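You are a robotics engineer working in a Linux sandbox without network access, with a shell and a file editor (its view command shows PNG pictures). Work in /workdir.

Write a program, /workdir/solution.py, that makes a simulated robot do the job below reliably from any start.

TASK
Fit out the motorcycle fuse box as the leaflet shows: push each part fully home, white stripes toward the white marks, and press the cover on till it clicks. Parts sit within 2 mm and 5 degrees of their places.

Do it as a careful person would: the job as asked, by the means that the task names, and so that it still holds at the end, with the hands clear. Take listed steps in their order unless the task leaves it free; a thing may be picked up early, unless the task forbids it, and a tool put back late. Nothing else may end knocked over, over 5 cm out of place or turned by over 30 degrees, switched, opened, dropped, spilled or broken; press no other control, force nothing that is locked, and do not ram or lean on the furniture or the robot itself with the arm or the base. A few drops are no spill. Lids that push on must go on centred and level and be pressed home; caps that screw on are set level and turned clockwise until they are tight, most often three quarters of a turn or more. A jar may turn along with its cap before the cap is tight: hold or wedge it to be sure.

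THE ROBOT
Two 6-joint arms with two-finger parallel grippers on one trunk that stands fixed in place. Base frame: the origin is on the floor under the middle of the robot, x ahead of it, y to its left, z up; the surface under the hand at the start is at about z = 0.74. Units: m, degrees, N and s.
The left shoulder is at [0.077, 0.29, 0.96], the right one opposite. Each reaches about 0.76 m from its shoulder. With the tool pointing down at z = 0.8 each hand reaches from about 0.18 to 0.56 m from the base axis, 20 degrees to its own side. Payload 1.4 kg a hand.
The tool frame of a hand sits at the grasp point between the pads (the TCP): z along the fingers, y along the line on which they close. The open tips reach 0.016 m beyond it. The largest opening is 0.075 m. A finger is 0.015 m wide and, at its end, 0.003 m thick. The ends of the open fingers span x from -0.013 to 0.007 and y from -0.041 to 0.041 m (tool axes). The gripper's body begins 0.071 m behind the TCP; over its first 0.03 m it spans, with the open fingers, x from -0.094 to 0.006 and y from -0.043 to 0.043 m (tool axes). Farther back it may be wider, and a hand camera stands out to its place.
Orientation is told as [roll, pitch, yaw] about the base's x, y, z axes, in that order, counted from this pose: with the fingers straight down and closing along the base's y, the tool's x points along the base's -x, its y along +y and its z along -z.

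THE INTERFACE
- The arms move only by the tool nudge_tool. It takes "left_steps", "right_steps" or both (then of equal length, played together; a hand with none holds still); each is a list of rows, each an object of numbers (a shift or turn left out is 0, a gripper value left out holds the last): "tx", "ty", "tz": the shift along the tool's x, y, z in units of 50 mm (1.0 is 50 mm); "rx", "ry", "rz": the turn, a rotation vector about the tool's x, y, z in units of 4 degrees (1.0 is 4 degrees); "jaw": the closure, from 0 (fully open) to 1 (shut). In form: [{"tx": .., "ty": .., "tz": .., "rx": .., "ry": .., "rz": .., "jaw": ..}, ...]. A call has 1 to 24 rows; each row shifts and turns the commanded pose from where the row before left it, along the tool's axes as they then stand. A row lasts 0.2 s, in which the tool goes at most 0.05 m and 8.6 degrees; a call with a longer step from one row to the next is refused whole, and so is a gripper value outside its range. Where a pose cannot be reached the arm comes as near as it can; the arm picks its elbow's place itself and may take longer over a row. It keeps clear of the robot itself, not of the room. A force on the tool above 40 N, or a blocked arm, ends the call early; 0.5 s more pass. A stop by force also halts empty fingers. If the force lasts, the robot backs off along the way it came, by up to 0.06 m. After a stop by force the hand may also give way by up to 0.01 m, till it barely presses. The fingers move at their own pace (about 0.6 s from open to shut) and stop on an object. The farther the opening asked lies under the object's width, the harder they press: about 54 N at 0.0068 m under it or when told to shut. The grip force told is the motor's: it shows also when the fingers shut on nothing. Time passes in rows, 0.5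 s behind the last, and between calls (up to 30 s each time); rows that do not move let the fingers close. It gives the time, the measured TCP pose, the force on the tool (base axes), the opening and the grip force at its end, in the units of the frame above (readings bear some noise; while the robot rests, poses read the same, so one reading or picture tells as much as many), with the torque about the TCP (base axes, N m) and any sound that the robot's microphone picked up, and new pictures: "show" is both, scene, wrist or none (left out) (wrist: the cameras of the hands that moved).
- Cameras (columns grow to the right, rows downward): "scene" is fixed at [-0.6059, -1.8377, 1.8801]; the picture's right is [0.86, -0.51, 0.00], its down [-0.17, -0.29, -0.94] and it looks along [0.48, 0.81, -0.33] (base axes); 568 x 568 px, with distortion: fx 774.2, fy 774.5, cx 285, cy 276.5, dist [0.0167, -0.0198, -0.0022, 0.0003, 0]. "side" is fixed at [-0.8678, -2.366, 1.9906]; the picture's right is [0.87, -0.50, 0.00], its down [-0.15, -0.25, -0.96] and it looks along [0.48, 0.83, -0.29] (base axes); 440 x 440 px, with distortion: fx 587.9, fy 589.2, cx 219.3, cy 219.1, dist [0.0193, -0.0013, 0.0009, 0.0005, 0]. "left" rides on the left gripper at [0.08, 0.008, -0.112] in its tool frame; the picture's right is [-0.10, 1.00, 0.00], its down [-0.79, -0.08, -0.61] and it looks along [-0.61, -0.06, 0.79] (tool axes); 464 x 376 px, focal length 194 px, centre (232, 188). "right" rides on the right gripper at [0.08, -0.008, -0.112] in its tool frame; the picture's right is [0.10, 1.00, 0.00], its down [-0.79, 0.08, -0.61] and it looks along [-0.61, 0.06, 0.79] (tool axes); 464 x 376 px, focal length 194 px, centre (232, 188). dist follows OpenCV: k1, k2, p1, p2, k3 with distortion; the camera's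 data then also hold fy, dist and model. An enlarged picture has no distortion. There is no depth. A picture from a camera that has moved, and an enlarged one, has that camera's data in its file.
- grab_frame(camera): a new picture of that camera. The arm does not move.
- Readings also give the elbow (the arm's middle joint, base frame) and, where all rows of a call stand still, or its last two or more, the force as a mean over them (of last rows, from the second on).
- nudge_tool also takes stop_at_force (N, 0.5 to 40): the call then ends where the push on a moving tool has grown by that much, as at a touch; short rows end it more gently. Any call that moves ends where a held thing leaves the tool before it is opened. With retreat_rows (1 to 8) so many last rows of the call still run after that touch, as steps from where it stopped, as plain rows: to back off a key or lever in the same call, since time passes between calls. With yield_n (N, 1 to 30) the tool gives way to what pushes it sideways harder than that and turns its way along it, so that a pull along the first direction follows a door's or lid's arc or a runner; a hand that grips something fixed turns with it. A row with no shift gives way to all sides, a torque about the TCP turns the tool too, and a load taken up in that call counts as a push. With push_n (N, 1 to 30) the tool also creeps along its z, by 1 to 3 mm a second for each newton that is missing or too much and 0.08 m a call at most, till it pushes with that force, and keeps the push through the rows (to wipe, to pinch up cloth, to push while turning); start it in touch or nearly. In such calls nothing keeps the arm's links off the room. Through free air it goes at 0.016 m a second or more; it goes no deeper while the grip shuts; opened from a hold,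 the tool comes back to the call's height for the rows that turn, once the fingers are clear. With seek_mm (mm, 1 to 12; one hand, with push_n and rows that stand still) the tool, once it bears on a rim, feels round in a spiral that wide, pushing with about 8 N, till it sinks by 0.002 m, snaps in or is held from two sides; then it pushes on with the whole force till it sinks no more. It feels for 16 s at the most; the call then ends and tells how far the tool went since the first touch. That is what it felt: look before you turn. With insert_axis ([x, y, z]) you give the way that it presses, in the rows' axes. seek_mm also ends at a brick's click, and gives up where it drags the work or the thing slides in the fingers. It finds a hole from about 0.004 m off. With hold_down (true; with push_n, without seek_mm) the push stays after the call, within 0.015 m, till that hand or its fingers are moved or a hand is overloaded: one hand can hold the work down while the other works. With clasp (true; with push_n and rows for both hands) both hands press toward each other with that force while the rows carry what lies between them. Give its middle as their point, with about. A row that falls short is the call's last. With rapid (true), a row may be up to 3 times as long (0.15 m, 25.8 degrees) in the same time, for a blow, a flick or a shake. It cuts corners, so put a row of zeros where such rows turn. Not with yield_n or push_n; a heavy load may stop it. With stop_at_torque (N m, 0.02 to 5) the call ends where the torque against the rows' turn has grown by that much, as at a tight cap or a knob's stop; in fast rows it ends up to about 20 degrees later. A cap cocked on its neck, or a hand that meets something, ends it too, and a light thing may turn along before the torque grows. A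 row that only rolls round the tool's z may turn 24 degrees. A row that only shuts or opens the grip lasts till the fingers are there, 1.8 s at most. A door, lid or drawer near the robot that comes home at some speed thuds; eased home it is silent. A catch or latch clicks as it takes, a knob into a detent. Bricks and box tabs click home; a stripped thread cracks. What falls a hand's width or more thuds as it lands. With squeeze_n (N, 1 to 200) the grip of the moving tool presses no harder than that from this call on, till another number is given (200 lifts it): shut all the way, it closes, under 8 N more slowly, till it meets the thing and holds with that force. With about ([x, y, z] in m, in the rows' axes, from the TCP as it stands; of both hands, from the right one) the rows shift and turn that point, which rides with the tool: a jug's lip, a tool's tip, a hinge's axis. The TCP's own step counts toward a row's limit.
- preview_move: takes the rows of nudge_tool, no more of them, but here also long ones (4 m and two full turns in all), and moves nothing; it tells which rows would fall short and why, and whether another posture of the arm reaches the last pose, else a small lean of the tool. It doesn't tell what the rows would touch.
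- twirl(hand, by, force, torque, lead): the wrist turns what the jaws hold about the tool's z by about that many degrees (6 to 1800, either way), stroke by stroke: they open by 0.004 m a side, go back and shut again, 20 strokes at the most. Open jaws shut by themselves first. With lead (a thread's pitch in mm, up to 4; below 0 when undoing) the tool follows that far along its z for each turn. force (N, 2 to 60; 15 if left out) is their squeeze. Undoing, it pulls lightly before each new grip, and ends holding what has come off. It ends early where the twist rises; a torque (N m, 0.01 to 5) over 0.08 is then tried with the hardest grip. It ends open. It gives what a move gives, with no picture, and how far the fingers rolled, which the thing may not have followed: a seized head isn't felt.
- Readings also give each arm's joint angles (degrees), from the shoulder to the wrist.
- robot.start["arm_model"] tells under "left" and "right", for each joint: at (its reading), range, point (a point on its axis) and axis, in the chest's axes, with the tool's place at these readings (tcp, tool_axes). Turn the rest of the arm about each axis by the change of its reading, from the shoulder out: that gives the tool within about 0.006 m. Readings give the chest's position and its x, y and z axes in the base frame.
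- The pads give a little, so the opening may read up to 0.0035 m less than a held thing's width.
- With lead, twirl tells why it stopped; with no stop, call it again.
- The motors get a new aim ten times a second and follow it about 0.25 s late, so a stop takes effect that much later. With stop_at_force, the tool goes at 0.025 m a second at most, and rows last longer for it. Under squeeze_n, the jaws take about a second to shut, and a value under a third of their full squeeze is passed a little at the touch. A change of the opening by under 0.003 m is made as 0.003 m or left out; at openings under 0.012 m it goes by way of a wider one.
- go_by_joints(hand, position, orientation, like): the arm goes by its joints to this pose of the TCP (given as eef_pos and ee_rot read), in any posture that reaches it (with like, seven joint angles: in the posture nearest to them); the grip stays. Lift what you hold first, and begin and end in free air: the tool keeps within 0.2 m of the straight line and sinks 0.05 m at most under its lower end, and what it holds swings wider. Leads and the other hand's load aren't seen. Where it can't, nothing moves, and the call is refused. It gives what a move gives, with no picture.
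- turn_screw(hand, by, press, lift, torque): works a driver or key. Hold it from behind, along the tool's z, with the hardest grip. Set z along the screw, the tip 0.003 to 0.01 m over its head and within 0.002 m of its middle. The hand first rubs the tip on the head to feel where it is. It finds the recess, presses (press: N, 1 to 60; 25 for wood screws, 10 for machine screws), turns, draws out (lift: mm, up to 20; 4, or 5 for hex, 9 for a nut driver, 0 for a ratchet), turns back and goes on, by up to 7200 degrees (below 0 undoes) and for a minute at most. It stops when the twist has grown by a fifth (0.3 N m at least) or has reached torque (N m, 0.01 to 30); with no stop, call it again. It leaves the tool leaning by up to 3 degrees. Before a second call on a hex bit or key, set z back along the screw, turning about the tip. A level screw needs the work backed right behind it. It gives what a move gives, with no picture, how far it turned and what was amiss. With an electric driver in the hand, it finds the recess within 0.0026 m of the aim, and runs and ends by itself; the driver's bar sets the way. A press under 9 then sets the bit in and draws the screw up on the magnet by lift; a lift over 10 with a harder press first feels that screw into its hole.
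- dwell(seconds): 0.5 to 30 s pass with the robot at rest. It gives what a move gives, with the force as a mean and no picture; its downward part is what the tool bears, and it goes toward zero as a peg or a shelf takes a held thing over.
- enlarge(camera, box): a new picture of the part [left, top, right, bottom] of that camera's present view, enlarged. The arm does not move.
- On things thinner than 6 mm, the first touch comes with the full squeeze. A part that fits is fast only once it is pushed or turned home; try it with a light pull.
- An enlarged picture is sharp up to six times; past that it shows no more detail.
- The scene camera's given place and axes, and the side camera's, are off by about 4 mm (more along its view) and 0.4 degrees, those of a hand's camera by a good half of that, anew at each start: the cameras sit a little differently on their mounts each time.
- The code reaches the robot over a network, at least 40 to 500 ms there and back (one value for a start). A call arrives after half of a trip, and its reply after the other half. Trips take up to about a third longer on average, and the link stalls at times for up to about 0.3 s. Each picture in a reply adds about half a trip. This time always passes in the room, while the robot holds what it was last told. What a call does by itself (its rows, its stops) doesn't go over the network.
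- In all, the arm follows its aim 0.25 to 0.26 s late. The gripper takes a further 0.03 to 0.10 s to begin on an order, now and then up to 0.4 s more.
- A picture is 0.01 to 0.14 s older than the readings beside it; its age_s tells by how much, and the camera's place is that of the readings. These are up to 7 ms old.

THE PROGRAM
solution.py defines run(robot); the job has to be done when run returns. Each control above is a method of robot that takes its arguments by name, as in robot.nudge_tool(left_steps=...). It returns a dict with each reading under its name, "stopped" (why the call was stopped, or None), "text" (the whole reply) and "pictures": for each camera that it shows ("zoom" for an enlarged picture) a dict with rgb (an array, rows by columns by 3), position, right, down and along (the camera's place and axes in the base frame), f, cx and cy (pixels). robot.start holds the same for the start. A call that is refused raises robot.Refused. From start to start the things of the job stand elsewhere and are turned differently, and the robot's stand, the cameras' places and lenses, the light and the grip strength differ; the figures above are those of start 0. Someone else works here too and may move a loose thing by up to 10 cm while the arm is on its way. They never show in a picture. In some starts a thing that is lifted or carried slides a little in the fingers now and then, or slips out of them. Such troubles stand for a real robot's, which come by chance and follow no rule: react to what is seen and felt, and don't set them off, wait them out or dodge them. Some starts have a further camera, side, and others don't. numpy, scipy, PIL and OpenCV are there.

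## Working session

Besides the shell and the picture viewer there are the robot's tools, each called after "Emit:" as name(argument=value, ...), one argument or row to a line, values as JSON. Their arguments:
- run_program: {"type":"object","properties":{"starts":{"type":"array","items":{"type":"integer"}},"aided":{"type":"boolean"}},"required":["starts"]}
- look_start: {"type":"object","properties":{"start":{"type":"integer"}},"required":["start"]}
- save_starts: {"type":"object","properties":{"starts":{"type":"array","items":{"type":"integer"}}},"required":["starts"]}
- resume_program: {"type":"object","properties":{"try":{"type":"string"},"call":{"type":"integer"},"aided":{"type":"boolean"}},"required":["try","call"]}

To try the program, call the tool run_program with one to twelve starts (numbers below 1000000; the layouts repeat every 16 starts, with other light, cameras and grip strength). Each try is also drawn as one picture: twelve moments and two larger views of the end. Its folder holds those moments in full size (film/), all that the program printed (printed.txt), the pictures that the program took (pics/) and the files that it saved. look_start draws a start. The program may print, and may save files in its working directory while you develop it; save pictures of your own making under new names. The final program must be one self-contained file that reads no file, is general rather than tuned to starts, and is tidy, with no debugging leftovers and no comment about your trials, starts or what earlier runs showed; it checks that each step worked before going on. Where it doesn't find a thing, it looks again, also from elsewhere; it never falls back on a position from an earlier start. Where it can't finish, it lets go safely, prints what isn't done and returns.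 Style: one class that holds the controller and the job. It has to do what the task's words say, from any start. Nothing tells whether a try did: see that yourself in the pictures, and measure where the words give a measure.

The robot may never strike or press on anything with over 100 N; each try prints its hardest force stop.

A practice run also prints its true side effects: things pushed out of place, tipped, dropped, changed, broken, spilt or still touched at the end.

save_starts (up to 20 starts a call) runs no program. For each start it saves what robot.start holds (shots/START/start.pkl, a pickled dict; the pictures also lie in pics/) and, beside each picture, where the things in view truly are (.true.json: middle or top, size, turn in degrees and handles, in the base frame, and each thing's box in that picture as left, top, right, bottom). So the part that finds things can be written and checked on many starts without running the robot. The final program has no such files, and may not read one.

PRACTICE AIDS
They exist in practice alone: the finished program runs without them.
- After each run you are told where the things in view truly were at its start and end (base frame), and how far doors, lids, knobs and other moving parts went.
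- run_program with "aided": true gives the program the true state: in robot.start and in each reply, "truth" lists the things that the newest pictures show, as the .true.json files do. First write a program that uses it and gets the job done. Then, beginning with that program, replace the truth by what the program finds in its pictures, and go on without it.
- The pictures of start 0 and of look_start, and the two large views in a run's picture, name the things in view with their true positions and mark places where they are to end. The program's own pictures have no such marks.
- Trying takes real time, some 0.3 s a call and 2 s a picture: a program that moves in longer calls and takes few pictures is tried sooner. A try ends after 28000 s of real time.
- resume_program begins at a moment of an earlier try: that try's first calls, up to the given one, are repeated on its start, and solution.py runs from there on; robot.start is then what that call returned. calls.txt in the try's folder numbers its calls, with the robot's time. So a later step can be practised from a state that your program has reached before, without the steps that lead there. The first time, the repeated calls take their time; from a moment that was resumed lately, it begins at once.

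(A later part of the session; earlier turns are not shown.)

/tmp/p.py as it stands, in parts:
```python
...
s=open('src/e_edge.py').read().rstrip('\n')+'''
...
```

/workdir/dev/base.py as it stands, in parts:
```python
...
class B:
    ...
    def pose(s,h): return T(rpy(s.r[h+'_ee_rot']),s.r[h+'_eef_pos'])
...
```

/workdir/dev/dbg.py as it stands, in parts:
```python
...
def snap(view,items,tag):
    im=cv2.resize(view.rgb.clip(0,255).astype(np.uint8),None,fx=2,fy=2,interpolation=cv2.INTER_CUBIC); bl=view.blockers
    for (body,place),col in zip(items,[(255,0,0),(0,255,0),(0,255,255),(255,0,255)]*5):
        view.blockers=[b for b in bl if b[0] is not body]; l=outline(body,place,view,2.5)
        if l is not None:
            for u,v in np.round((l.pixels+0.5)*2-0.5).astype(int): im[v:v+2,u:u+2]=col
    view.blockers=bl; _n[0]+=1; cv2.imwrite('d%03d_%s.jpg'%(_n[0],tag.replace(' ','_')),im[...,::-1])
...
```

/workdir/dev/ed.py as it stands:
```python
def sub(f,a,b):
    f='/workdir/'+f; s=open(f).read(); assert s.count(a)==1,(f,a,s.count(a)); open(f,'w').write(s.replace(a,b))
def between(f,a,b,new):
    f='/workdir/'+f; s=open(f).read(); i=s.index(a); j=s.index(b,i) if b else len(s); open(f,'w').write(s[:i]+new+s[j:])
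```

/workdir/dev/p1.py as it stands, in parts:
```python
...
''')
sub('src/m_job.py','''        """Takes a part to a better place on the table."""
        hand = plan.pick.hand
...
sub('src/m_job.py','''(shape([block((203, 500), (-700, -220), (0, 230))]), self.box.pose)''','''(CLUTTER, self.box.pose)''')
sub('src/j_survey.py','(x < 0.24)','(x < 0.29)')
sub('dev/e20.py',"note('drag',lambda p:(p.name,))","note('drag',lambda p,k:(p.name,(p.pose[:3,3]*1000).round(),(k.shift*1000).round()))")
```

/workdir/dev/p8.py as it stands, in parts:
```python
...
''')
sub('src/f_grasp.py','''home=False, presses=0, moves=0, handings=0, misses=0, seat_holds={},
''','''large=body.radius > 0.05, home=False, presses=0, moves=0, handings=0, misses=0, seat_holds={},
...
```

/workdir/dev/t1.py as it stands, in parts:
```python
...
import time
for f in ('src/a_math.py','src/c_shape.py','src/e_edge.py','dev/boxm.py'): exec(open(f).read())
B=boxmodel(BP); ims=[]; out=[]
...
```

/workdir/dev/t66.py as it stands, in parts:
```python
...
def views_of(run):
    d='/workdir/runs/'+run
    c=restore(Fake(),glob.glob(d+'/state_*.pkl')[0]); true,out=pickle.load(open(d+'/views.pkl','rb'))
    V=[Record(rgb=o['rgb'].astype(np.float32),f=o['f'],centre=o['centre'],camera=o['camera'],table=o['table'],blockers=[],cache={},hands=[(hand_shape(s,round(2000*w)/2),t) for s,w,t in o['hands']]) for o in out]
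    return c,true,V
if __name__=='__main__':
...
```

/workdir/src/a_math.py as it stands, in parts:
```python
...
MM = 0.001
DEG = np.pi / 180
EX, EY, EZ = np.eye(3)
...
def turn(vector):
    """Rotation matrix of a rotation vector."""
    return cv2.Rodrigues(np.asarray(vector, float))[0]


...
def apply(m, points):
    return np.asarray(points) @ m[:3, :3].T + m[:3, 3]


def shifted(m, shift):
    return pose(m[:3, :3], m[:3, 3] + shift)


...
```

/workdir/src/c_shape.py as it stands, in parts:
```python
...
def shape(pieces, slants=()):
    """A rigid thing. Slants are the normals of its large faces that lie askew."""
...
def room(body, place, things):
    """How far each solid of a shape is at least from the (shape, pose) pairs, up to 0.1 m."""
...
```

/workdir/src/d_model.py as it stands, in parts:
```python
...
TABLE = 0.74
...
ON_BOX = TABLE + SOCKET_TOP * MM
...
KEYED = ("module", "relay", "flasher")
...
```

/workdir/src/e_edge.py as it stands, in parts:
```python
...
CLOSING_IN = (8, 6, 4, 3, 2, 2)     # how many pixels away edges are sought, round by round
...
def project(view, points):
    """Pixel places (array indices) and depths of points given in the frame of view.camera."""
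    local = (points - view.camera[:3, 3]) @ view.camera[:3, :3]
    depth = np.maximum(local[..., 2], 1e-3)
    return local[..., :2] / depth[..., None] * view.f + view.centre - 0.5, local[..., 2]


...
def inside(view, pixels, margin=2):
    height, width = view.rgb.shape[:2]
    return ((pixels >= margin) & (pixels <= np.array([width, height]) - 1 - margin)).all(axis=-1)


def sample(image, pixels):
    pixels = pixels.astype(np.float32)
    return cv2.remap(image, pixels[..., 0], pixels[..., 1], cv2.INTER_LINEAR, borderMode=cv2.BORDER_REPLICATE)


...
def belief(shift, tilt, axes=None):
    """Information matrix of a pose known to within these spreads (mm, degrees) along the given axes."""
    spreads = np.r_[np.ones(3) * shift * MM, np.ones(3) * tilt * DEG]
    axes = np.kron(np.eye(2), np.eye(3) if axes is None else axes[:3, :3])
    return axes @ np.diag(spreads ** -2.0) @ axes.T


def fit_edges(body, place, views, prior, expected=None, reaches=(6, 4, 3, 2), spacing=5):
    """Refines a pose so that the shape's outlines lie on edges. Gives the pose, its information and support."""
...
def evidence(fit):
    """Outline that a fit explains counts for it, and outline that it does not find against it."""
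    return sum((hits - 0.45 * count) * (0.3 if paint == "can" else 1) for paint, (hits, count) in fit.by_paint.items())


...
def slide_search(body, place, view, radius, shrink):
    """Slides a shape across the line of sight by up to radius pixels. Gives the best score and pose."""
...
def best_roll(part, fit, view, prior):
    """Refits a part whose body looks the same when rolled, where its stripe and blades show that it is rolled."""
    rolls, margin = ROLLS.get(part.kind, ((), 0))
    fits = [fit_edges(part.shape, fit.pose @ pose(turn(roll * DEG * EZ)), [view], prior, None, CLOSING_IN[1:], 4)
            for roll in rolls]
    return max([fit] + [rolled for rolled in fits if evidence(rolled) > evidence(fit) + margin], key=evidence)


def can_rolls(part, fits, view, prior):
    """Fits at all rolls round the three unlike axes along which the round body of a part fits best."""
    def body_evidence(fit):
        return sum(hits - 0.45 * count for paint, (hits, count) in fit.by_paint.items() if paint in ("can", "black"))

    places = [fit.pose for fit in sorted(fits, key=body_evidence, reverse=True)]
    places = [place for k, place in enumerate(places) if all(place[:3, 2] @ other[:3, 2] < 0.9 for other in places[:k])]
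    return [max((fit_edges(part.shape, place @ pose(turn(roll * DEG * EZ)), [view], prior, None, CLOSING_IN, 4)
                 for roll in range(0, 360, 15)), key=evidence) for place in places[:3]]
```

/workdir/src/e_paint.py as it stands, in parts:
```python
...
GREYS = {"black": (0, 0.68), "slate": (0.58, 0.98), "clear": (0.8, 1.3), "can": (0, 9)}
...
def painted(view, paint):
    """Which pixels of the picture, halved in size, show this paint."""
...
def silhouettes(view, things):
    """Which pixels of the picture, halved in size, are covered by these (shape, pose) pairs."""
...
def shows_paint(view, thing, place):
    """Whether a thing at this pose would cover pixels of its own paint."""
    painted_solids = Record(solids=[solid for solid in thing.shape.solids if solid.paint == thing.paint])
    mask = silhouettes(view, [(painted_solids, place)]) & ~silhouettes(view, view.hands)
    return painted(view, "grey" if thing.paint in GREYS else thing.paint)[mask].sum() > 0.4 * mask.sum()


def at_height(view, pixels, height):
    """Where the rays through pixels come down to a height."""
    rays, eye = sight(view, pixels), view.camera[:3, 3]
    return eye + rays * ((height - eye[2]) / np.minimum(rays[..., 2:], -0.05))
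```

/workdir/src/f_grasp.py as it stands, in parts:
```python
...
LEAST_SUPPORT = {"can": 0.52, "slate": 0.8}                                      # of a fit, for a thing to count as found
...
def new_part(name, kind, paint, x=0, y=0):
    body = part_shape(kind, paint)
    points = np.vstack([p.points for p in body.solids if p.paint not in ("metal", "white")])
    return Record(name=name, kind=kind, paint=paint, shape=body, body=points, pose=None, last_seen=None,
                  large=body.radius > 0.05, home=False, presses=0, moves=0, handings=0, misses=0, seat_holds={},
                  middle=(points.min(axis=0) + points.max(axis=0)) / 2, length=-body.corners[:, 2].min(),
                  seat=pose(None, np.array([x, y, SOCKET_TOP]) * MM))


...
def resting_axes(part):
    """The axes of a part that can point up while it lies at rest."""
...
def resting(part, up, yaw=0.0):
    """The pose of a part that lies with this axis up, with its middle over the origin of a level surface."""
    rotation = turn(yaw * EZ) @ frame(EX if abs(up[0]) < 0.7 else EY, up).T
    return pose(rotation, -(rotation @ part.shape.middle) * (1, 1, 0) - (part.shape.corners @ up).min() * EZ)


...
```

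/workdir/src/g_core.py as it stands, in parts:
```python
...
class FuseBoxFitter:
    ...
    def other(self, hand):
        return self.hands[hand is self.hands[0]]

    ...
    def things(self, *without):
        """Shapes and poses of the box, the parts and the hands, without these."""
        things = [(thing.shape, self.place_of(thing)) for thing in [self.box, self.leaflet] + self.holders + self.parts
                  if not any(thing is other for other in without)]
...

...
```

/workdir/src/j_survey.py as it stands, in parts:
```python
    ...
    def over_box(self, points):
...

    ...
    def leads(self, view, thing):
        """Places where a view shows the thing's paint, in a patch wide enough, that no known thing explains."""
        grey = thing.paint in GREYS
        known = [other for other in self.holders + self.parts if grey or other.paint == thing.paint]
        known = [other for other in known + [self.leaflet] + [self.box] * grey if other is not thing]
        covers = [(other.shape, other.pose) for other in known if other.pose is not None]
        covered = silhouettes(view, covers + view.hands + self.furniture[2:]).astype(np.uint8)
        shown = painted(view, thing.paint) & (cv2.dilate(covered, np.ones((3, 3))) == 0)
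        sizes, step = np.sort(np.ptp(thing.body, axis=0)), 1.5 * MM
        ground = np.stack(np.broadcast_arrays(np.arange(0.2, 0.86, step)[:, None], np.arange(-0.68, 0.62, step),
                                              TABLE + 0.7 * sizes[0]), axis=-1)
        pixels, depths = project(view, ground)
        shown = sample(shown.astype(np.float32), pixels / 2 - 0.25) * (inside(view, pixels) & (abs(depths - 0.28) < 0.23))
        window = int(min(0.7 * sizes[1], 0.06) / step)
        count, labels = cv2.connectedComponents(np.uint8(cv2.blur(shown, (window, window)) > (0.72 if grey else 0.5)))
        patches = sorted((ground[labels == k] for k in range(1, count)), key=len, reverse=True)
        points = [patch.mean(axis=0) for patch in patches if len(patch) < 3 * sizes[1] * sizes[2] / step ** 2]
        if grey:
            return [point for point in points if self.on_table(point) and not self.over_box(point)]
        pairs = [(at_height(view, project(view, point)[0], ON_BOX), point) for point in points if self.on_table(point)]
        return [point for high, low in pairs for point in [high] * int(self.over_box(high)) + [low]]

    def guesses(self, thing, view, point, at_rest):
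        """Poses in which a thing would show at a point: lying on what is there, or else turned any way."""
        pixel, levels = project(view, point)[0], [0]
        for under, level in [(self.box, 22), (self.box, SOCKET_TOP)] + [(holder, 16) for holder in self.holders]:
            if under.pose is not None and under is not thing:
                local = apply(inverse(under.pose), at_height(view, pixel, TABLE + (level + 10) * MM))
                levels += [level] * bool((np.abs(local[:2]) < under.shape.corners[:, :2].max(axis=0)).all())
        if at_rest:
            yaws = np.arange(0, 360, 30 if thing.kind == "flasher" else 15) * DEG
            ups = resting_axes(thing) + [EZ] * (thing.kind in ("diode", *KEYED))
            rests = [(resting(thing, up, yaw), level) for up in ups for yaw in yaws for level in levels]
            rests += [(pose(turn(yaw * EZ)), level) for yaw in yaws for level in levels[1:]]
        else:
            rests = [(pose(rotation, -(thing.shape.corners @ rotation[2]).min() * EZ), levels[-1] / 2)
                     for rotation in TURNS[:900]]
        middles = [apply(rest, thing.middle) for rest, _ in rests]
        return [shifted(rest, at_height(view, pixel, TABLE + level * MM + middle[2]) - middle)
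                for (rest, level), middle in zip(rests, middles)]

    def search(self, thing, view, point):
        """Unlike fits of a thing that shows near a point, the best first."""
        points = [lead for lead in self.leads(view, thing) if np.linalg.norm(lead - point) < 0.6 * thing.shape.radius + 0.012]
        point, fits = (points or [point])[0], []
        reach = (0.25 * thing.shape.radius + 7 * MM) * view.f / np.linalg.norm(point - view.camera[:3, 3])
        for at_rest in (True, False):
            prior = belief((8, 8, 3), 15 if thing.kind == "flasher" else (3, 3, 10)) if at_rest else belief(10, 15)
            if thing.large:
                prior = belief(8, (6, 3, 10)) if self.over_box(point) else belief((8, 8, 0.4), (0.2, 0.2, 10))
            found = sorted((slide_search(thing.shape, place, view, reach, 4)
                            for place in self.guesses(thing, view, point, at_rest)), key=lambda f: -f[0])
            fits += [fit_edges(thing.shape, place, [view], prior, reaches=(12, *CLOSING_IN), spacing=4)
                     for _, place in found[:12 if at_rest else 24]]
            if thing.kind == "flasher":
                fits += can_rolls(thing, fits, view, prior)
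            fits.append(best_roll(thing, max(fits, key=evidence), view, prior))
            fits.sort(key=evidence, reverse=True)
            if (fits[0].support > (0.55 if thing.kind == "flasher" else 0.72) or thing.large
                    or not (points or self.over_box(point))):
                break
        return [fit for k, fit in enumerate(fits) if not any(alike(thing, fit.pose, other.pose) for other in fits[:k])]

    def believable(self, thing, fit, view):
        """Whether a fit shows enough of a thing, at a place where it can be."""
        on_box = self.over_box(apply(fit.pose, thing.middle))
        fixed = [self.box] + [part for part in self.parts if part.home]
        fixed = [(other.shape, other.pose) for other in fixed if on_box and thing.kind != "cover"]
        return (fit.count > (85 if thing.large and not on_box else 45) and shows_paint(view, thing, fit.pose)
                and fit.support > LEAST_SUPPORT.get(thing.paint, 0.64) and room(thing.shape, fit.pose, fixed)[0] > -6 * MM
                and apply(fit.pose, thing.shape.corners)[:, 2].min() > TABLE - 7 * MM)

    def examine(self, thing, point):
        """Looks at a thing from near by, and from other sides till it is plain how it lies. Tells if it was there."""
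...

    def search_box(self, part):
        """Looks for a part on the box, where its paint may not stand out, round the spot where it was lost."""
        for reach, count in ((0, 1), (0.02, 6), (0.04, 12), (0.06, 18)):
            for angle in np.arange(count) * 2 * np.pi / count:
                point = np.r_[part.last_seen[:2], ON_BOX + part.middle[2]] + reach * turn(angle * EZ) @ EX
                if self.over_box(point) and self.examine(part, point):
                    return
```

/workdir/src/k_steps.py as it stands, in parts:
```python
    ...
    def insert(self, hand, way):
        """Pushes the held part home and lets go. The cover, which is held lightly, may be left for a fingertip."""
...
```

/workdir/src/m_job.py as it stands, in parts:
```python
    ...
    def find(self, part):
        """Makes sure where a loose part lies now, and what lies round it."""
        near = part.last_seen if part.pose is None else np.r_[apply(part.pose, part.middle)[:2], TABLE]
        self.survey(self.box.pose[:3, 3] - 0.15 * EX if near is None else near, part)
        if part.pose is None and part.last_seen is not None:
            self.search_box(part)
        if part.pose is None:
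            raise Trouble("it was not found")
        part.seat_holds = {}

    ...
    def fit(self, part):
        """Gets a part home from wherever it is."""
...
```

```bash
cd /workdir; cat src/c_shape.py | sed -n 1,60p; cat > dev/t68.py <<'E'
exec(open('/workdir/dev/t66.py').read().split("if __name__")[0])
os.chdir('/workdir/dev/out'); os.system('rm -f d0*.jpg')
for run in ['042_start156','042_start140','042_start12']:
  c,true,V=views_of(run); f=c.parts[5]; mid=apply(true,f.middle)+[0.012,0.003,0]
  core=shape([s for s in f.shape.solids if s.paint in('can','black')])
  for k,v in enumerate(V[:7]):
    v.blockers=c.things(f,*c.hands)+v.hands; t=time.time()
    reach=(0.25*f.shape.radius+7*MM)*v.f/np.linalg.norm(mid-v.camera[:3,3])
    pixel=project(v,mid)[0]
    rests=[resting(f,EX,a*DEG) for a in range(0,360,10)]+[resting(f,u) for u in (EZ,-EZ)]
    G=[shifted(r,at_height(v,pixel,TABLE+apply(r,f.middle)[2])-apply(r,f.middle)) for r in rests]
    found=sorted((slide_search(core,p,v,reach,4) for p in G),key=lambda f:-f[0])
    prior=belief((8,8,3),(6,6,15))
    fits=[fit_edges(core,p,[v],prior,reaches=(12,*CLOSING_IN),spacing=4) for _,p in found[:12]]
    R=sorted(can_rolls(f,fits,v,prior),key=evidence,reverse=True); b=best_roll(f,R[0],v,prior)
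    snap(v,[(f.shape,b.pose)],'x')
    print(run[-3:],k,'core',[round(x.support,2) for x in sorted(fits,key=evidence,reverse=True)[:3]],'s%.2f e%.0f'%(b.support,evidence(b)),[round(evidence(x)) for x in R],b.pose[2,:3].round(1),c.believable(f,b,v),'%.0fs'%(time.time()-t))
E
OMP_NUM_THREADS=1 python dev/t68.py
```

```text
# ---------------------------------------------------------------- shapes, made of convex pieces

def piece(points, paint=None):
    """A convex solid, or a flat patch, from its corners in mm. Only painted pieces are looked for."""
    points = np.unique(np.round(np.array(points, float), 6), axis=0) * MM
    planes = None
    if np.ptp(points, axis=0).min() > 1e-6:
        planes = np.unique(np.round(ConvexHull(points).equations, 7), axis=0)
    return Record(points=points, planes=planes, paint=paint)


def block(xs, ys, zs, paint=None, bevel=0.0):
    """A block between these bounds in mm, with bevelled edges."""
    points = []
    for ends in itertools.product((0, 1), repeat=3):
        corner = np.array([bounds[end] for bounds, end in zip((xs, ys, zs), ends)], float)
        inward = bevel * (1 - 2 * np.array(ends))
        points += [corner + inward * (1 - axis) for axis in np.eye(3)]
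    return piece(points, paint)


def around(middle, size):
    return middle - size / 2, middle + size / 2


def drum(rings, paint=None, middle=(0, 0), sides=40):
    """A solid of revolution about z from its (radius, height) rings in mm."""
    angles = np.arange(sides) * 2 * np.pi / sides
    return piece([(middle[0] + r * np.cos(a), middle[1] + r * np.sin(a), z)
                  for r, z in rings for a in angles], paint)


def shape(pieces, slants=()):
    """A rigid thing. Slants are the normals of its large faces that lie askew."""
    solids = [p for p in pieces if p.planes is not None]
    corners = np.vstack([p.points for p in solids])
    middle = (corners.min(axis=0) + corners.max(axis=0)) / 2
    return Record(pieces=pieces, solids=solids, points=np.vstack([p.points for p in pieces]),
                  planes=np.vstack([p.planes for p in solids]), corners=corners,
                  first_planes=np.cumsum([0] + [len(p.planes) for p in solids[:-1]]),
                  first_corners=np.cumsum([0] + [len(p.points) for p in solids[:-1]]),
                  axes=unit([EX, EY, EZ, *slants]), middle=middle,
                  radius=np.linalg.norm(corners - middle, axis=1).max())


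def gaps(a, place_a, b, place_b):
    """For each solid of shape a (rows) and of shape b (columns), a distance that they are at least apart."""
    axes_a, axes_b = a.axes @ place_a[:3, :3].T, b.axes @ place_b[:3, :3].T
    u, v = axes_a[:4, None], axes_b[:4]
    across = (u[..., [1, 2, 0]] * v[..., [2, 0, 1]] - u[..., [2, 0, 1]] * v[..., [1, 2, 0]]).reshape(-1, 3)
    lengths = np.sqrt((across ** 2).sum(axis=1))
    axes = np.vstack([axes_a, axes_b, across[lengths > 0.05] / lengths[lengths > 0.05, None]])
    spans = []
    for body, place in ((a, place_a), (b, place_b)):
        along = apply(place, body.corners) @ axes.T
        spans.append([edge.reduceat(along, body.first_corners) for edge in (np.minimum, np.maximum)])
    (low_a, high_a), (low_b, high_b) = spans
    return np.maximum(low_a[:, None] - high_b, low_b - high_a[:, None]).max(axis=2)

156 0 core [np.float64(0.79), np.float64(0.79), np.float64(0.44)] s0.83 e46 [46, 0, -2] [0.2 -1 0.1] True 4s
156 1 core [np.float64(0.84), np.float64(0.84), np.float64(0.72)] s0.91 e48 [48, 7, -16] [0.2 -1 0] True 4s
156 2 core [np.float64(0.82), np.float64(0.81), np.float64(0.77)] s0.85 e46 [46, 9, -7] [0.2 -1 0] True 4s
156 3 core [np.float64(0.65), np.float64(0.63), np.float64(0.63)] s0.70 e24 [24, -1, -9] [0.2 -1 0] True 4s
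156 4 core [np.float64(0.9), np.float64(0.89), np.float64(0.89)] s0.83 e51 [51, -1, -5] [0.1 -1 0] True 4s
156 5 core [np.float64(0.9), np.float64(0.9), np.float64(0.77)] s0.84 e38 [38, 2, -1] [0.2 -1 0] True 4s
156 6 core [np.float64(0.71), np.float64(0.7), np.float64(0.52)] s0.72 e37 [37, 4, -7] [0.2 -1 0] True 4s
140 0 core [np.float64(0.79), np.float64(0.79), np.float64(0.79)] s0.84 e46 [46, 0, 0] [0.2 -1 0.1] True 4s
140 1 core [np.float64(0.85), np.float64(0.84), np.float64(0.7)] s0.90 e47 [47, 7, -12] [0.2 -1 0] True 4s
140 2 core [np.float64(0.76), np.float64(0.68), np.float64(0.7)] s0.82 e46 [46, 7, 5] [0.2 -1 0] True 4s
140 3 core [np.float64(0.58), np.float64(0.57), np.float64(0.55)] s0.65 e23 [23, -2, -9] [0.2 -1 0] True 4s
140 4 core [np.float64(0.87), np.float64(0.88), np.float64(0.88)] s0.80 e47 [47, 4, -5] [0 -1 0] True 4s
140 5 core [np.float64(0.84), np.float64(0.85), np.float64(0.85)] s0.81 e37 [37, 0, -1] [0.2 -1 0] True 4s
140 6 core [np.float64(0.54), np.float64(0.58), np.float64(0.51)] s0.64 e26 [26, 7, -8] [0.2 -1 0] True 4s
t12 0 core [np.float64(0.8), np.float64(0.8), np.float64(0.79)] s0.82 e47 [47, -1, -4] [0.1 -1 0.1] True 4s
t12 1 core [np.float64(0.84), np.float64(0.84), np.float64(0.68)] s0.90 e45 [45, 10, 1] [0.2 -1 0] True 4s
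t12 2 core [np.float64(0.81), np.float64(0.77), np.float64(0.78)] s0.76 e32 [32, 8, 7] [0.2 -1 0] False 4s
t12 3 core [np.float64(0.63), np.float64(0.62), np.float64(0.62)] s0.69 e24 [24, -2, -3] [0.2 -1 0] True 4s
t12 4 core [np.float64(0.88), np.float64(0.88), np.float64(0.64)] s0.80 e44 [44, 6, -6] [0.2 -1 0] True 4s
t12 5 core [np.float64(0.71), np.float64(0.49), np.float64(0.55)] s0.69 e33 [33, -3, -3] [0.1 -1 0] True 4s
t12 6 core [np.float64(0.83), np.float64(0.74), np.float64(0.73)] s0.87 e44 [44, 11, -9] [0.2 -1 0] True 4s
```

```bash
cd /workdir; cat > /tmp/p.py <<'E'
import sys; sys.path.insert(0,'dev')
from ed import *
between('src/j_survey.py','            found = sorted((slide_search(thing.shape, place, view, reach, 4)','            fits.append(best_roll(','''            found = sorted((slide_search(thing.core, place, view, reach, 4)
                            for place in self.guesses(thing, view, point, at_rest)), key=lambda f: -f[0])
            found = [fit_edges(thing.core, place, [view], prior, reaches=(12, *CLOSING_IN), spacing=4)
                     for _, place in found[:12 if at_rest else 24]]
            fits += can_rolls(thing, found, view, prior) if thing.kind == "flasher" else found
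''')
sub('src/j_survey.py','15 if thing.kind == "flasher" else (3, 3, 10))','(8, 8, 15) if thing.kind == "flasher" else (3, 3, 10))')
sub('src/j_survey.py','''            yaws = np.arange(0, 360, 30 if thing.kind == "flasher" else 15) * DEG
            ups = resting_axes(thing) + [EZ] * (thing.kind in ("diode", *KEYED))
            rests = [(resting(thing, up, yaw), level) for up in ups for yaw in yaws for level in levels]
            rests += [(pose(turn(yaw * EZ)), level) for yaw in yaws for level in levels[1:]]
''','''            yaws = np.arange(0, 360, 15) * DEG
            ups = resting_axes(thing) + [EZ] * (thing.kind in ("diode", *KEYED))
            rests = [resting(thing, up, yaw) for up in ups for yaw in yaws]
            if thing.kind == "flasher":
                rests = [resting(thing, EX, yaw * DEG) for yaw in range(0, 360, 10)] + rests[-1:-26:-24]
                yaws = [0]
            rests = [(rest, level) for rest in rests for level in levels]
            rests += [(pose(turn(yaw * EZ)), level) for yaw in yaws for level in levels[1:]]
''')
sub('src/j_survey.py','''            if thing.kind == "flasher":
                rests = [resting(thing, EX, yaw * DEG) for yaw in range(0, 360, 10)] + rests[-1:-26:-24]
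                yaws = [0]
''','''            if thing.kind == "flasher":
                rests = [resting(thing, EX, yaw * DEG) for yaw in range(0, 360, 10)] + [resting(thing, EZ), resting(thing, -EZ)]
                yaws = [0]
''')
between('src/e_edge.py','def can_rolls(',None,'''def can_rolls(part, fits, view, prior):
    """Fits a round part at every roll about the three unlike axes along which its bare body fits best."""
    places = [fit.pose for fit in sorted(fits, key=lambda fit: (0.45 - fit.support) * fit.count)]
    places = [place for k, place in enumerate(places) if all(place[:3, 2] @ other[:3, 2] < 0.9 for other in places[:k])]
    return [fit_edges(part.shape, place @ pose(turn(roll * DEG * EZ)), [view], prior, None, CLOSING_IN, 4)
            for place in places[:3] for roll in range(0, 360, 15)]
''')
sub('src/f_grasp.py','''    points = np.vstack([p.points for p in body.solids if p.paint not in ("metal", "white")])
    return Record(name=name, kind=kind, paint=paint, shape=body, body=points, pose=None, last_seen=None,
''','''    bare = shape([p for p in body.solids if p.paint not in ("metal", "white")])
    points = bare.corners
    return Record(name=name, kind=kind, paint=paint, shape=body, body=points, pose=None, last_seen=None,
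                  core=bare if kind == "flasher" else body,
''')
between('src/j_survey.py','        covers = [(other.shape','        patches = sorted','''        covers = [(other.shape, other.pose) for other in known if other.pose is not None]
        covered = silhouettes(view, covers + view.hands + self.furniture[2:]).astype(np.uint8)
        shown = painted(view, thing.paint) & (cv2.dilate(covered, np.ones((3, 3))) == 0)
        boxed = cv2.dilate(silhouettes(view, [(self.box.shape, self.box.pose)]).astype(np.uint8), np.ones((3, 3)))
        sizes, step = np.sort(np.ptp(thing.body, axis=0)), 1.5 * MM
        ground = np.stack(np.broadcast_arrays(np.arange(0.2, 0.86, step)[:, None], np.arange(-0.68, 0.62, step),
                                              TABLE + 0.7 * sizes[0]), axis=-1)
        pixels, depths = project(view, ground)
        window, seen = int(min(0.7 * sizes[1], 0.06) / step), inside(view, pixels) & (abs(depths - 0.28) < 0.23)
        shown, boxed = (cv2.blur(sample(mask.astype(np.float32), pixels / 2 - 0.25) * seen, (window, window))
                        for mask in (shown, boxed))
        # Grey paint cannot be told from the box's, so a part that overlaps the box counts by what sticks out.
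        count, labels = cv2.connectedComponents(np.uint8(shown > (0.72 - boxed.clip(0, 0.7) * 0.7 if grey else 0.5)))
''')
E
python /tmp/p.py; sed -i "s/^    return c,true,V/    for p in c.parts+c.holders: p.core=new_part(p.name,p.kind,p.paint).core\n    return c,true,V/" dev/t66.py; OMP_NUM_THREADS=1 python dev/t66.py
```

```text
156 0 [-0.4 0.1 0.9] leads [array([-5, 2])] s0.83 e46 up [0.2 -1 0.1] [11 -2 -3] True 4s
156 1 [0.3 0.3 0.9] leads [] s0.91 e48 up [0.2 -1 0] [7 -3 -3] True 4s
156 2 [-0.2 -0.4 0.9] leads [array([8, -1])] s0.86 e47 up [0.2 -1 0] [9 1 -3] True 5s
156 3 [-0.1 0.8 0.6] leads [] s0.71 e24 up [0.2 -1 0] [9 -5 -1] True 4s
156 4 [-0.8 0 0.6] leads [array([7, 1])] s0.84 e52 up [0.1 -1 0] [12 -2 -3] True 4s
156 5 [-0.7 -0.6 0.4] leads [array([1, -16])] s0.84 e38 up [0.2 -1 0] [9 -3 -2] True 5s
156 6 [-0.7 0.6 0.4] leads [] s0.72 e37 up [0.2 -1 0] [15 -7 -3] True 4s
   wide []
   wide [array([-27, -161]), array([-74, -247]), array([-22, -270])]
   wide []
   wide []
   wide [array([11, -3])]
140 0 [-0.4 0.2 0.9] leads [array([-3, 3])] s0.84 e47 up [0.2 -1 0.1] [12 -2 -3] True 5s
140 1 [0.3 0.3 0.9] leads [] s0.90 e47 up [0.2 -1 0] [7 -4 -3] True 5s
140 2 [-0.2 -0.4 0.9] leads [array([8, 0])] s0.82 e46 up [0.2 -1 0] [9 1 -2] True 5s
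140 3 [-0.1 0.8 0.6] leads [] s0.65 e23 up [0.2 -1 0] [9 -2 -1] True 4s
140 4 [-0.8 0 0.6] leads [array([9, 1])] s0.81 e47 up [0 -1 0] [14 -2 -3] True 5s
140 5 [-0.7 -0.6 0.4] leads [array([5, -11])] s0.81 e37 up [0.2 -1 0] [11 -2 -1] True 5s
140 6 [-0.7 0.6 0.4] leads [] s0.66 e24 up [0.2 -1 0] [13 -5 -2] True 5s
   wide []
   wide []
   wide []
   wide [array([-5, 5])]
   wide [array([11, -3])]
t12 0 [-0.4 0.2 0.9] leads [array([-3, 4])] s0.82 e47 up [0.1 -1 0.1] [12 -2 -2] True 4s
t12 1 [0.3 0.3 0.9] leads [] s0.90 e45 up [0.2 -1 0] [7 -3 -3] True 4s
t12 2 [-0.2 -0.4 0.9] leads [array([7, 0])] s0.85 e47 up [0.2 -1 0] [9 1 -3] True 5s
t12 3 [-0.1 0.8 0.6] leads [] s0.69 e24 up [0.2 -1 0] [9 -6 -2] True 4s
t12 4 [-0.7 -0.3 0.6] leads [array([12, 0])] s0.80 e44 up [0.2 -1 0] [12 -1 -1] True 5s
t12 5 [-0.7 0.6 0.4] leads [] s0.69 e34 up [0.1 -1 0] [15 -8 -5] True 4s
t12 6 [0.3 0.3 0.9] leads [] s0.87 e44 up [0.2 -1 0] [7 -3 -3] True 5s
   wide []
   wide []
   wide []
   wide [array([3, 4])]
   wide [array([22, -8])]
```

```bash
cd /workdir; grep -h "find flasher" runs/03[5-9]*/trace.txt runs/041*/trace.txt | awk '{s=substr($6,2)+0; if (s>0.5 && $0 ~ /True/) {e=substr($7,2)+0; n=$0; sub(/.* n/,"",n); sub(/ .*/,"",n); far=($4 ~ /\[(7[4-9]|8)/)?"far":"near"; print far, int(e/5)*5, (n<85?"few":"many")}}' | sort | uniq -c | sort -k2,2 -k4,4 -k3,3n | awk '{printf "%s:%s/%s=%s  ",$2,$3,$4,$1} END {print ""}'; grep -h "find flasher" runs/03[5-9]*/trace.txt runs/041*/trace.txt | awk '{s=substr($6,2)+0;e=substr($7,2)+0; if (s>0.52 && e<14 && $0 ~ /True/) print}' | cut -c1-130 | head -40
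```

```text
far:0/few=3  far:5/few=3  near:0/few=1  near:20/few=2  near:25/few=3  near:30/few=8  near:35/few=12  near:40/few=16  near:45/few=10  near:50/few=8  near:55/few=1  
  d121 find flasher [829 -148] s0.59 e8 s0.13 e-10 s0.30 e-11 n76 up [-0.1 -1 -0.1] z10 True 3s
  d124 find flasher [780 286] s0.59 e7 s0.50 e0 s0.46 e-2 n60 up [0.6 0.8 -0.2] z1 True 3s
  d155 find flasher [792 283] s0.89 e3 s0.50 e-3 s0.07 e-12 n8 up [0 0 -1] z-8 True 2s
```

```bash
cd /workdir; cat > /tmp/p.py <<'E'
import sys; sys.path.insert(0,'dev')
from ed import *
between('src/j_survey.py','    def search_box(',None,'''    def search_box(self, part):
        """Looks for a part on the box, where its paint may not stand out: round where it was lost, and on the flanges."""
        points = []
        if part.last_seen is not None:
            points = [np.r_[part.last_seen[:2], ON_BOX + part.middle[2]] + reach * turn(k * 2 * np.pi / count * EZ) @ EX
                      for reach, count in ((0, 1), (0.02, 6), (0.04, 12), (0.06, 18)) for k in range(count)]
            points = [point for point in points if self.over_box(point)]
        if part.paint in GREYS and not part.large:
            points += [apply(self.box.pose, np.array([x, y, 17]) * MM) for y in (118, -118) for x in range(-65, 80, 27)]
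        return any(self.examine(part, point) for point in points)
''')
sub('src/m_job.py','''        if part.pose is None and part.last_seen is not None:
            self.search_box(part)
        if part.pose is None:
''','''        if part.pose is None and not self.search_box(part):
''')
sub('src/j_survey.py','''        return (fit.count > (85 if thing.large and not on_box else 45) and shows_paint(view, thing, fit.pose)
                and fit.support > LEAST_SUPPORT.get(thing.paint, 0.64) and room(thing.shape, fit.pose, fixed)[0] > -6 * MM
                and apply''','''        return (fit.count > (85 if thing.large and not on_box else 45) and shows_paint(view, thing, fit.pose)
                and fit.support > LEAST_SUPPORT.get(thing.paint, 0.64) and (thing.kind != "flasher" or evidence(fit) > 11)
                and room(thing.shape, fit.pose, fixed)[0] > -6 * MM
                and apply''')
E
python /tmp/p.py; sed -n 62,100p src/j_survey.py; cat src/h_move.py
```

```text
        return [point for high, low in pairs for point in [high] * int(self.over_box(high)) + [low]]

    def guesses(self, thing, view, point, at_rest):
        """Poses in which a thing would show at a point: lying on what is there, or else turned any way."""
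        pixel, levels = project(view, point)[0], [0]
        for under, level in [(self.box, 22), (self.box, SOCKET_TOP)] + [(holder, 16) for holder in self.holders]:
            if under.pose is not None and under is not thing:
                local = apply(inverse(under.pose), at_height(view, pixel, TABLE + (level + 10) * MM))
                levels += [level] * bool((np.abs(local[:2]) < under.shape.corners[:, :2].max(axis=0)).all())
        if at_rest:
            yaws = np.arange(0, 360, 15) * DEG
            ups = resting_axes(thing) + [EZ] * (thing.kind in ("diode", *KEYED))
            rests = [resting(thing, up, yaw) for up in ups for yaw in yaws]
            if thing.kind == "flasher":
                rests = [resting(thing, EX, yaw * DEG) for yaw in range(0, 360, 10)] + [resting(thing, EZ), resting(thing, -EZ)]
                yaws = [0]
            rests = [(rest, level) for rest in rests for level in levels]
            rests += [(pose(turn(yaw * EZ)), level) for yaw in yaws for level in levels[1:]]
        else:
            rests = [(pose(rotation, -(thing.shape.corners @ rotation[2]).min() * EZ), levels[-1] / 2)
                     for rotation in TURNS[:900]]
        middles = [apply(rest, thing.middle) for rest, _ in rests]
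        return [shifted(rest, at_height(view, pixel, TABLE + level * MM + middle[2]) - middle)
                for (rest, level), middle in zip(rests, middles)]

    def search(self, thing, view, point):
        """Unlike fits of a thing that shows near a point, the best first."""
        points = [lead for lead in self.leads(view, thing) if np.linalg.norm(lead - point) < 0.6 * thing.shape.radius + 0.012]
        point, fits = (points or [point])[0], []
        reach = (0.25 * thing.shape.radius + 7 * MM) * view.f / np.linalg.norm(point - view.camera[:3, 3])
        for at_rest in (True, False):
            prior = belief((8, 8, 3), (8, 8, 15) if thing.kind == "flasher" else (3, 3, 10)) if at_rest else belief(10, 15)
            if thing.large:
                prior = belief(8, (6, 3, 10)) if self.over_box(point) else belief((8, 8, 0.4), (0.2, 0.2, 10))
            found = sorted((slide_search(thing.core, place, view, reach, 4)
                            for place in self.guesses(thing, view, point, at_rest)), key=lambda f: -f[0])
            found = [fit_edges(thing.core, place, [view], prior, reaches=(12, *CLOSING_IN), spacing=4)
                     for _, place in found[:12 if at_rest else 24]]
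            fits += can_rolls(thing, found, view, prior) if thing.kind == "flasher" else found

    # ------------------------------------------------------------ keeping clear

    def obstacles(self, hand, *without):
        """What a hand and its load must keep clear of."""
        return self.things(hand, hand.load, *without) + self.furniture

    def clearance(self, hand, place, things, opening=None):
        return (room(self.gripper(hand, opening), place, things) - HAND_MARGINS).min()

    def forearm(self, hand, links):
        """Points along an arm from its elbow to its wrist."""
        points = apply(hand.base, arm_chain(hand.side, links + hand.zeros)[1])
        return np.vstack([np.linspace(points[2], points[3], 6), points[4]])

    def arms_apart(self, hand, links, other_links):
        """How far the two arms' links are from each other and from the opposite hand."""
        arms, least = (self.forearm(hand, links), self.forearm(self.other(hand), other_links)), 1.0
        for own, tool in zip(arms, (self.tool(self.other(hand), other_links), self.tool(hand, links))):
            balls = apply(tool, np.array([(0, 0, -30), (-44, 0, -70), (-44, 0, -140), (80, 0, -120)]) * MM)
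            least = min(least, np.linalg.norm(own[:, None] - balls, axis=2).min() - 0.09)
        return min(least, np.linalg.norm(arms[0][:, None] - arms[1], axis=2).min() - 0.09)

    def path_clearance(self, hand, path, things, opening, enough):
        least = 1.0
        for start, end in zip(path, path[1:]):
            for links in np.linspace(start, end, 2 + int(np.abs(end - start) @ [36, 36, 30, 20, 16, 10])):
                tool = self.tool(hand, links)
                least = min(least, self.clearance(hand, tool, things, opening),
                            self.arms_apart(hand, links, self.other(hand).links))
                if hand.load:
                    least = min(least, room(hand.load.shape, tool @ hand.grasp, things).min())
                if least < enough:
                    return least
        return least

    def route(self, hand, goal, opening):
        """Joint angles on a way through free air to these, over the things on the table; or None."""
        self.mend_aim(hand, 12 * MM)
        start, widest = hand.links, max(self.opening(hand), opening or 0)
        things = self.obstacles(hand) + [LOW_AIR]
        ends = min(self.path_clearance(hand, [links, links], things, widest, -1) for links in (start, goal))

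        def raised(links, height):
            lifted = shifted(self.tool(hand, links), height * EZ)
            if self.spare(hand, lifted) > 2 * DEG:
                return self.links_for(hand, lifted)
            return links - np.array([0, 1.7, 0, 0, 0, 0]) * height

        routes = [[start, goal]]
        for height in (0.04, 0.09, 0.15):
            first, last = raised(start, height), raised(goal, height)
            routes += [[start, raised((start + goal) / 2, height), goal], [start, first, last, goal]]
        for height in (0.04, 0.12):
            first, last = raised(start, height), raised(goal, height)
            drawn_in = [np.r_[links[0], PARKED[1:4], links[4:]] for links in (start, goal)]
            routes += [[start, first, np.r_[first[:4], last[4:]], last, goal],
                       [start, first, np.r_[last[:4], first[4:]], last, goal], [start, first, *drawn_in, last, goal]]
        for need in (min(15 * MM, ends - 2 * MM), min(6 * MM, ends - 4 * MM)):
            for route in routes:
                if self.path_clearance(hand, route, things, widest, need) >= need and self.allowed(hand, route[1:]):
                    return route[1:]
        return None

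    def follow(self, hand, route, opening):
        self.command(hand, self.aims_along(hand, route), None if opening is None else jaw_for(opening))
        self.mend_aim(hand)

    def travel(self, hand, goal, opening=None):
        """Takes a hand through free air to a pose or to joint angles."""
        goal = goal if goal.ndim == 1 else self.links_for(hand, goal)
        if not np.isfinite(goal).all():
            raise Trouble("out of reach")
        route = self.route(hand, goal, opening)
        if not route:
            self.shunned += [(hand, goal)] * 2
            raise Trouble("there is no free way")
        self.follow(hand, route, opening)

    def parked(self, hand):
        """Draws a hand back if its way is free. Tells whether it is back."""
        goal = PARKED * [hand.side, 1, 1, 1, 1, 1]
        if np.abs(hand.links - goal).max() < 3 * DEG:
            return True
        route = self.route(hand, goal, None)
        if route:
            self.follow(hand, route, None)
        return bool(route)

    def park(self, hand):
        """Draws a hand back, after the other one if that is in its way."""
        if not (self.parked(hand) or (self.parked(self.other(hand)) and self.parked(hand))):
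            raise Trouble("there is no free way back")

    def viewpoints(self, hand, point, distances):
        """Reachable tool poses from which the camera sees a point beyond the fingertips."""
        poses = []
        aside = inverse(hand.eye @ pose(turn(24 * DEG * EX)))
        for steep, bearing, roll in itertools.product((10, 25, 40, 52, 64), range(0, 360, 20), range(0, 360, 30)):
            rotation = turn(bearing * DEG * EZ) @ turn((180 - steep) * DEG * EY) @ turn(roll * DEG * EZ)
            poses += [pose(rotation, point - distance * rotation[:, 2]) @ aside for distance in distances]
        poses = np.array(poses)
        return poses[self.spare(hand, poses) > 8 * DEG]

    def go_to_first(self, hand, poses, opening=None):
        """Travels to the first of these poses that is free and has a free way. Tells whether there was one."""
        things, barred = self.obstacles(hand) + [LOW_AIR], []
        for place in poses:
            links = self.links_for(hand, place)
            if (all(np.abs(links - other).max() > 20 * DEG for other in barred)
                    and self.path_clearance(hand, [links, links], things, opening, 0) > 15 * MM):
                route = self.route(hand, links, opening)
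                if route:
                    self.follow(hand, route, opening)
                    return True
                barred.append(links)
                if len(barred) == 4:
                    break
        return False

    # ------------------------------------------------------------ finding the box

    def find_box(self, hand):
        """Finds the box in a wide view, and learns what colour the table has for this camera."""
        for pitch, y, turns in ((25, 0.05, (0,)), (25, 0.2, range(-30, 31, 6)), (10, -0.1, range(-30, 31, 6))):
            self.travel(hand, pose(turn(-pitch * DEG * EY) @ FINGERS_DOWN, (0.36, y * hand.side, 1.0)))
            view = self.look(hand)
            view.blockers = view.hands
            near = np.array(list(itertools.product(np.arange(0.3, 0.46, 0.01), np.arange(-0.3, 0.3, 0.01), [TABLE])))
            pixels = project(view, near)[0]
            hand.table = np.median(sample(view.rgb, pixels[None, inside(view, pixels)])[0], axis=0)
            places = [pose(turn(angle * DEG * EZ), (x, y, TABLE)) for angle in turns
                      for x in np.arange(0.46, 0.7, 0.04) for y in np.arange(-0.32, 0.33, 0.04)]
            found = sorted((slide_search(self.box.shape, place, view, 14, 1) for place in places), key=lambda f: -f[0])
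            fit = max((fit_edges(self.box.shape, place, [view], belief(20, 4), reaches=(4, 3, 2, 2), spacing=3)
                       for _, place in found[:8]), key=evidence)
            if fit.support > 0.55 and fit.count > 100:
                if self.box.pose is None:
                    heading = np.arctan2(fit.pose[1, 0], fit.pose[0, 0])
                    self.box.pose = pose(turn(heading * EZ), (*fit.pose[:2, 3], TABLE))
                self.learn_arm(hand, fit)
                return
        raise Trouble("the fuse box was not found")

    def find_leaflet(self, hand):
        """Finds the leaflet's board behind the box, to keep clear of it."""
        views = []
        for y in (0.15, 0.0, 0.3):
            self.travel(hand, pose(turn(-42 * DEG * EY) @ FINGERS_DOWN, (0.42, self.box.pose[1, 3] + y, 1.02)))
            views.append(self.look(hand))
            views[-1].blockers = self.things()
            places = [self.box.pose @ pose(turn(angle * DEG * EZ), (x, y, 0)) for angle in range(-12, 13, 4)
                      for x in np.arange(0.11, 0.28, 0.02) for y in np.arange(-0.1, 0.32, 0.03)]
            found = sorted((slide_search(self.leaflet.shape, place, views[-1], 8, 2) for place in places),
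                           key=lambda f: -f[0])
            fit = max((fit_edges(self.leaflet.shape, place, views, belief((15, 15, 2), (0.5, 0.5, 3)),
                                 pose(place[:3, :3], (*place[:2, 3], TABLE))) for _, place in found[:12]), key=evidence)
            if fit.support > 0.55 and fit.count > 60:
                break
        self.leaflet.pose = fit.pose

    def calibrate(self, hand):
        """Looks at the box from postures that differ widely, to learn the arm's errors."""
        middle, visited, seen = apply(self.box.pose, (0, 0, 0.03)), [hand.links], 0
        for _ in range(12):
            poses = self.viewpoints(hand, middle, (0.22, 0.3))
            poses = poses[poses[:, 2, 3] > TABLE + 0.13]
            novelty = np.linalg.norm(self.links_for(hand, poses)[:, None] - visited, axis=2).min(axis=1)
            if not self.go_to_first(hand, poses[np.argsort(-novelty if seen else novelty)], 0.075):
                break
            visited.append(hand.links)
            seen += bool(self.sight_box(hand, self.look(hand, middle, 0.28), 0.035 if seen < 2 else 0.012))
            if seen == 6:
                return
        if seen < 3:
            raise Trouble("the fuse box could not be measured")
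```

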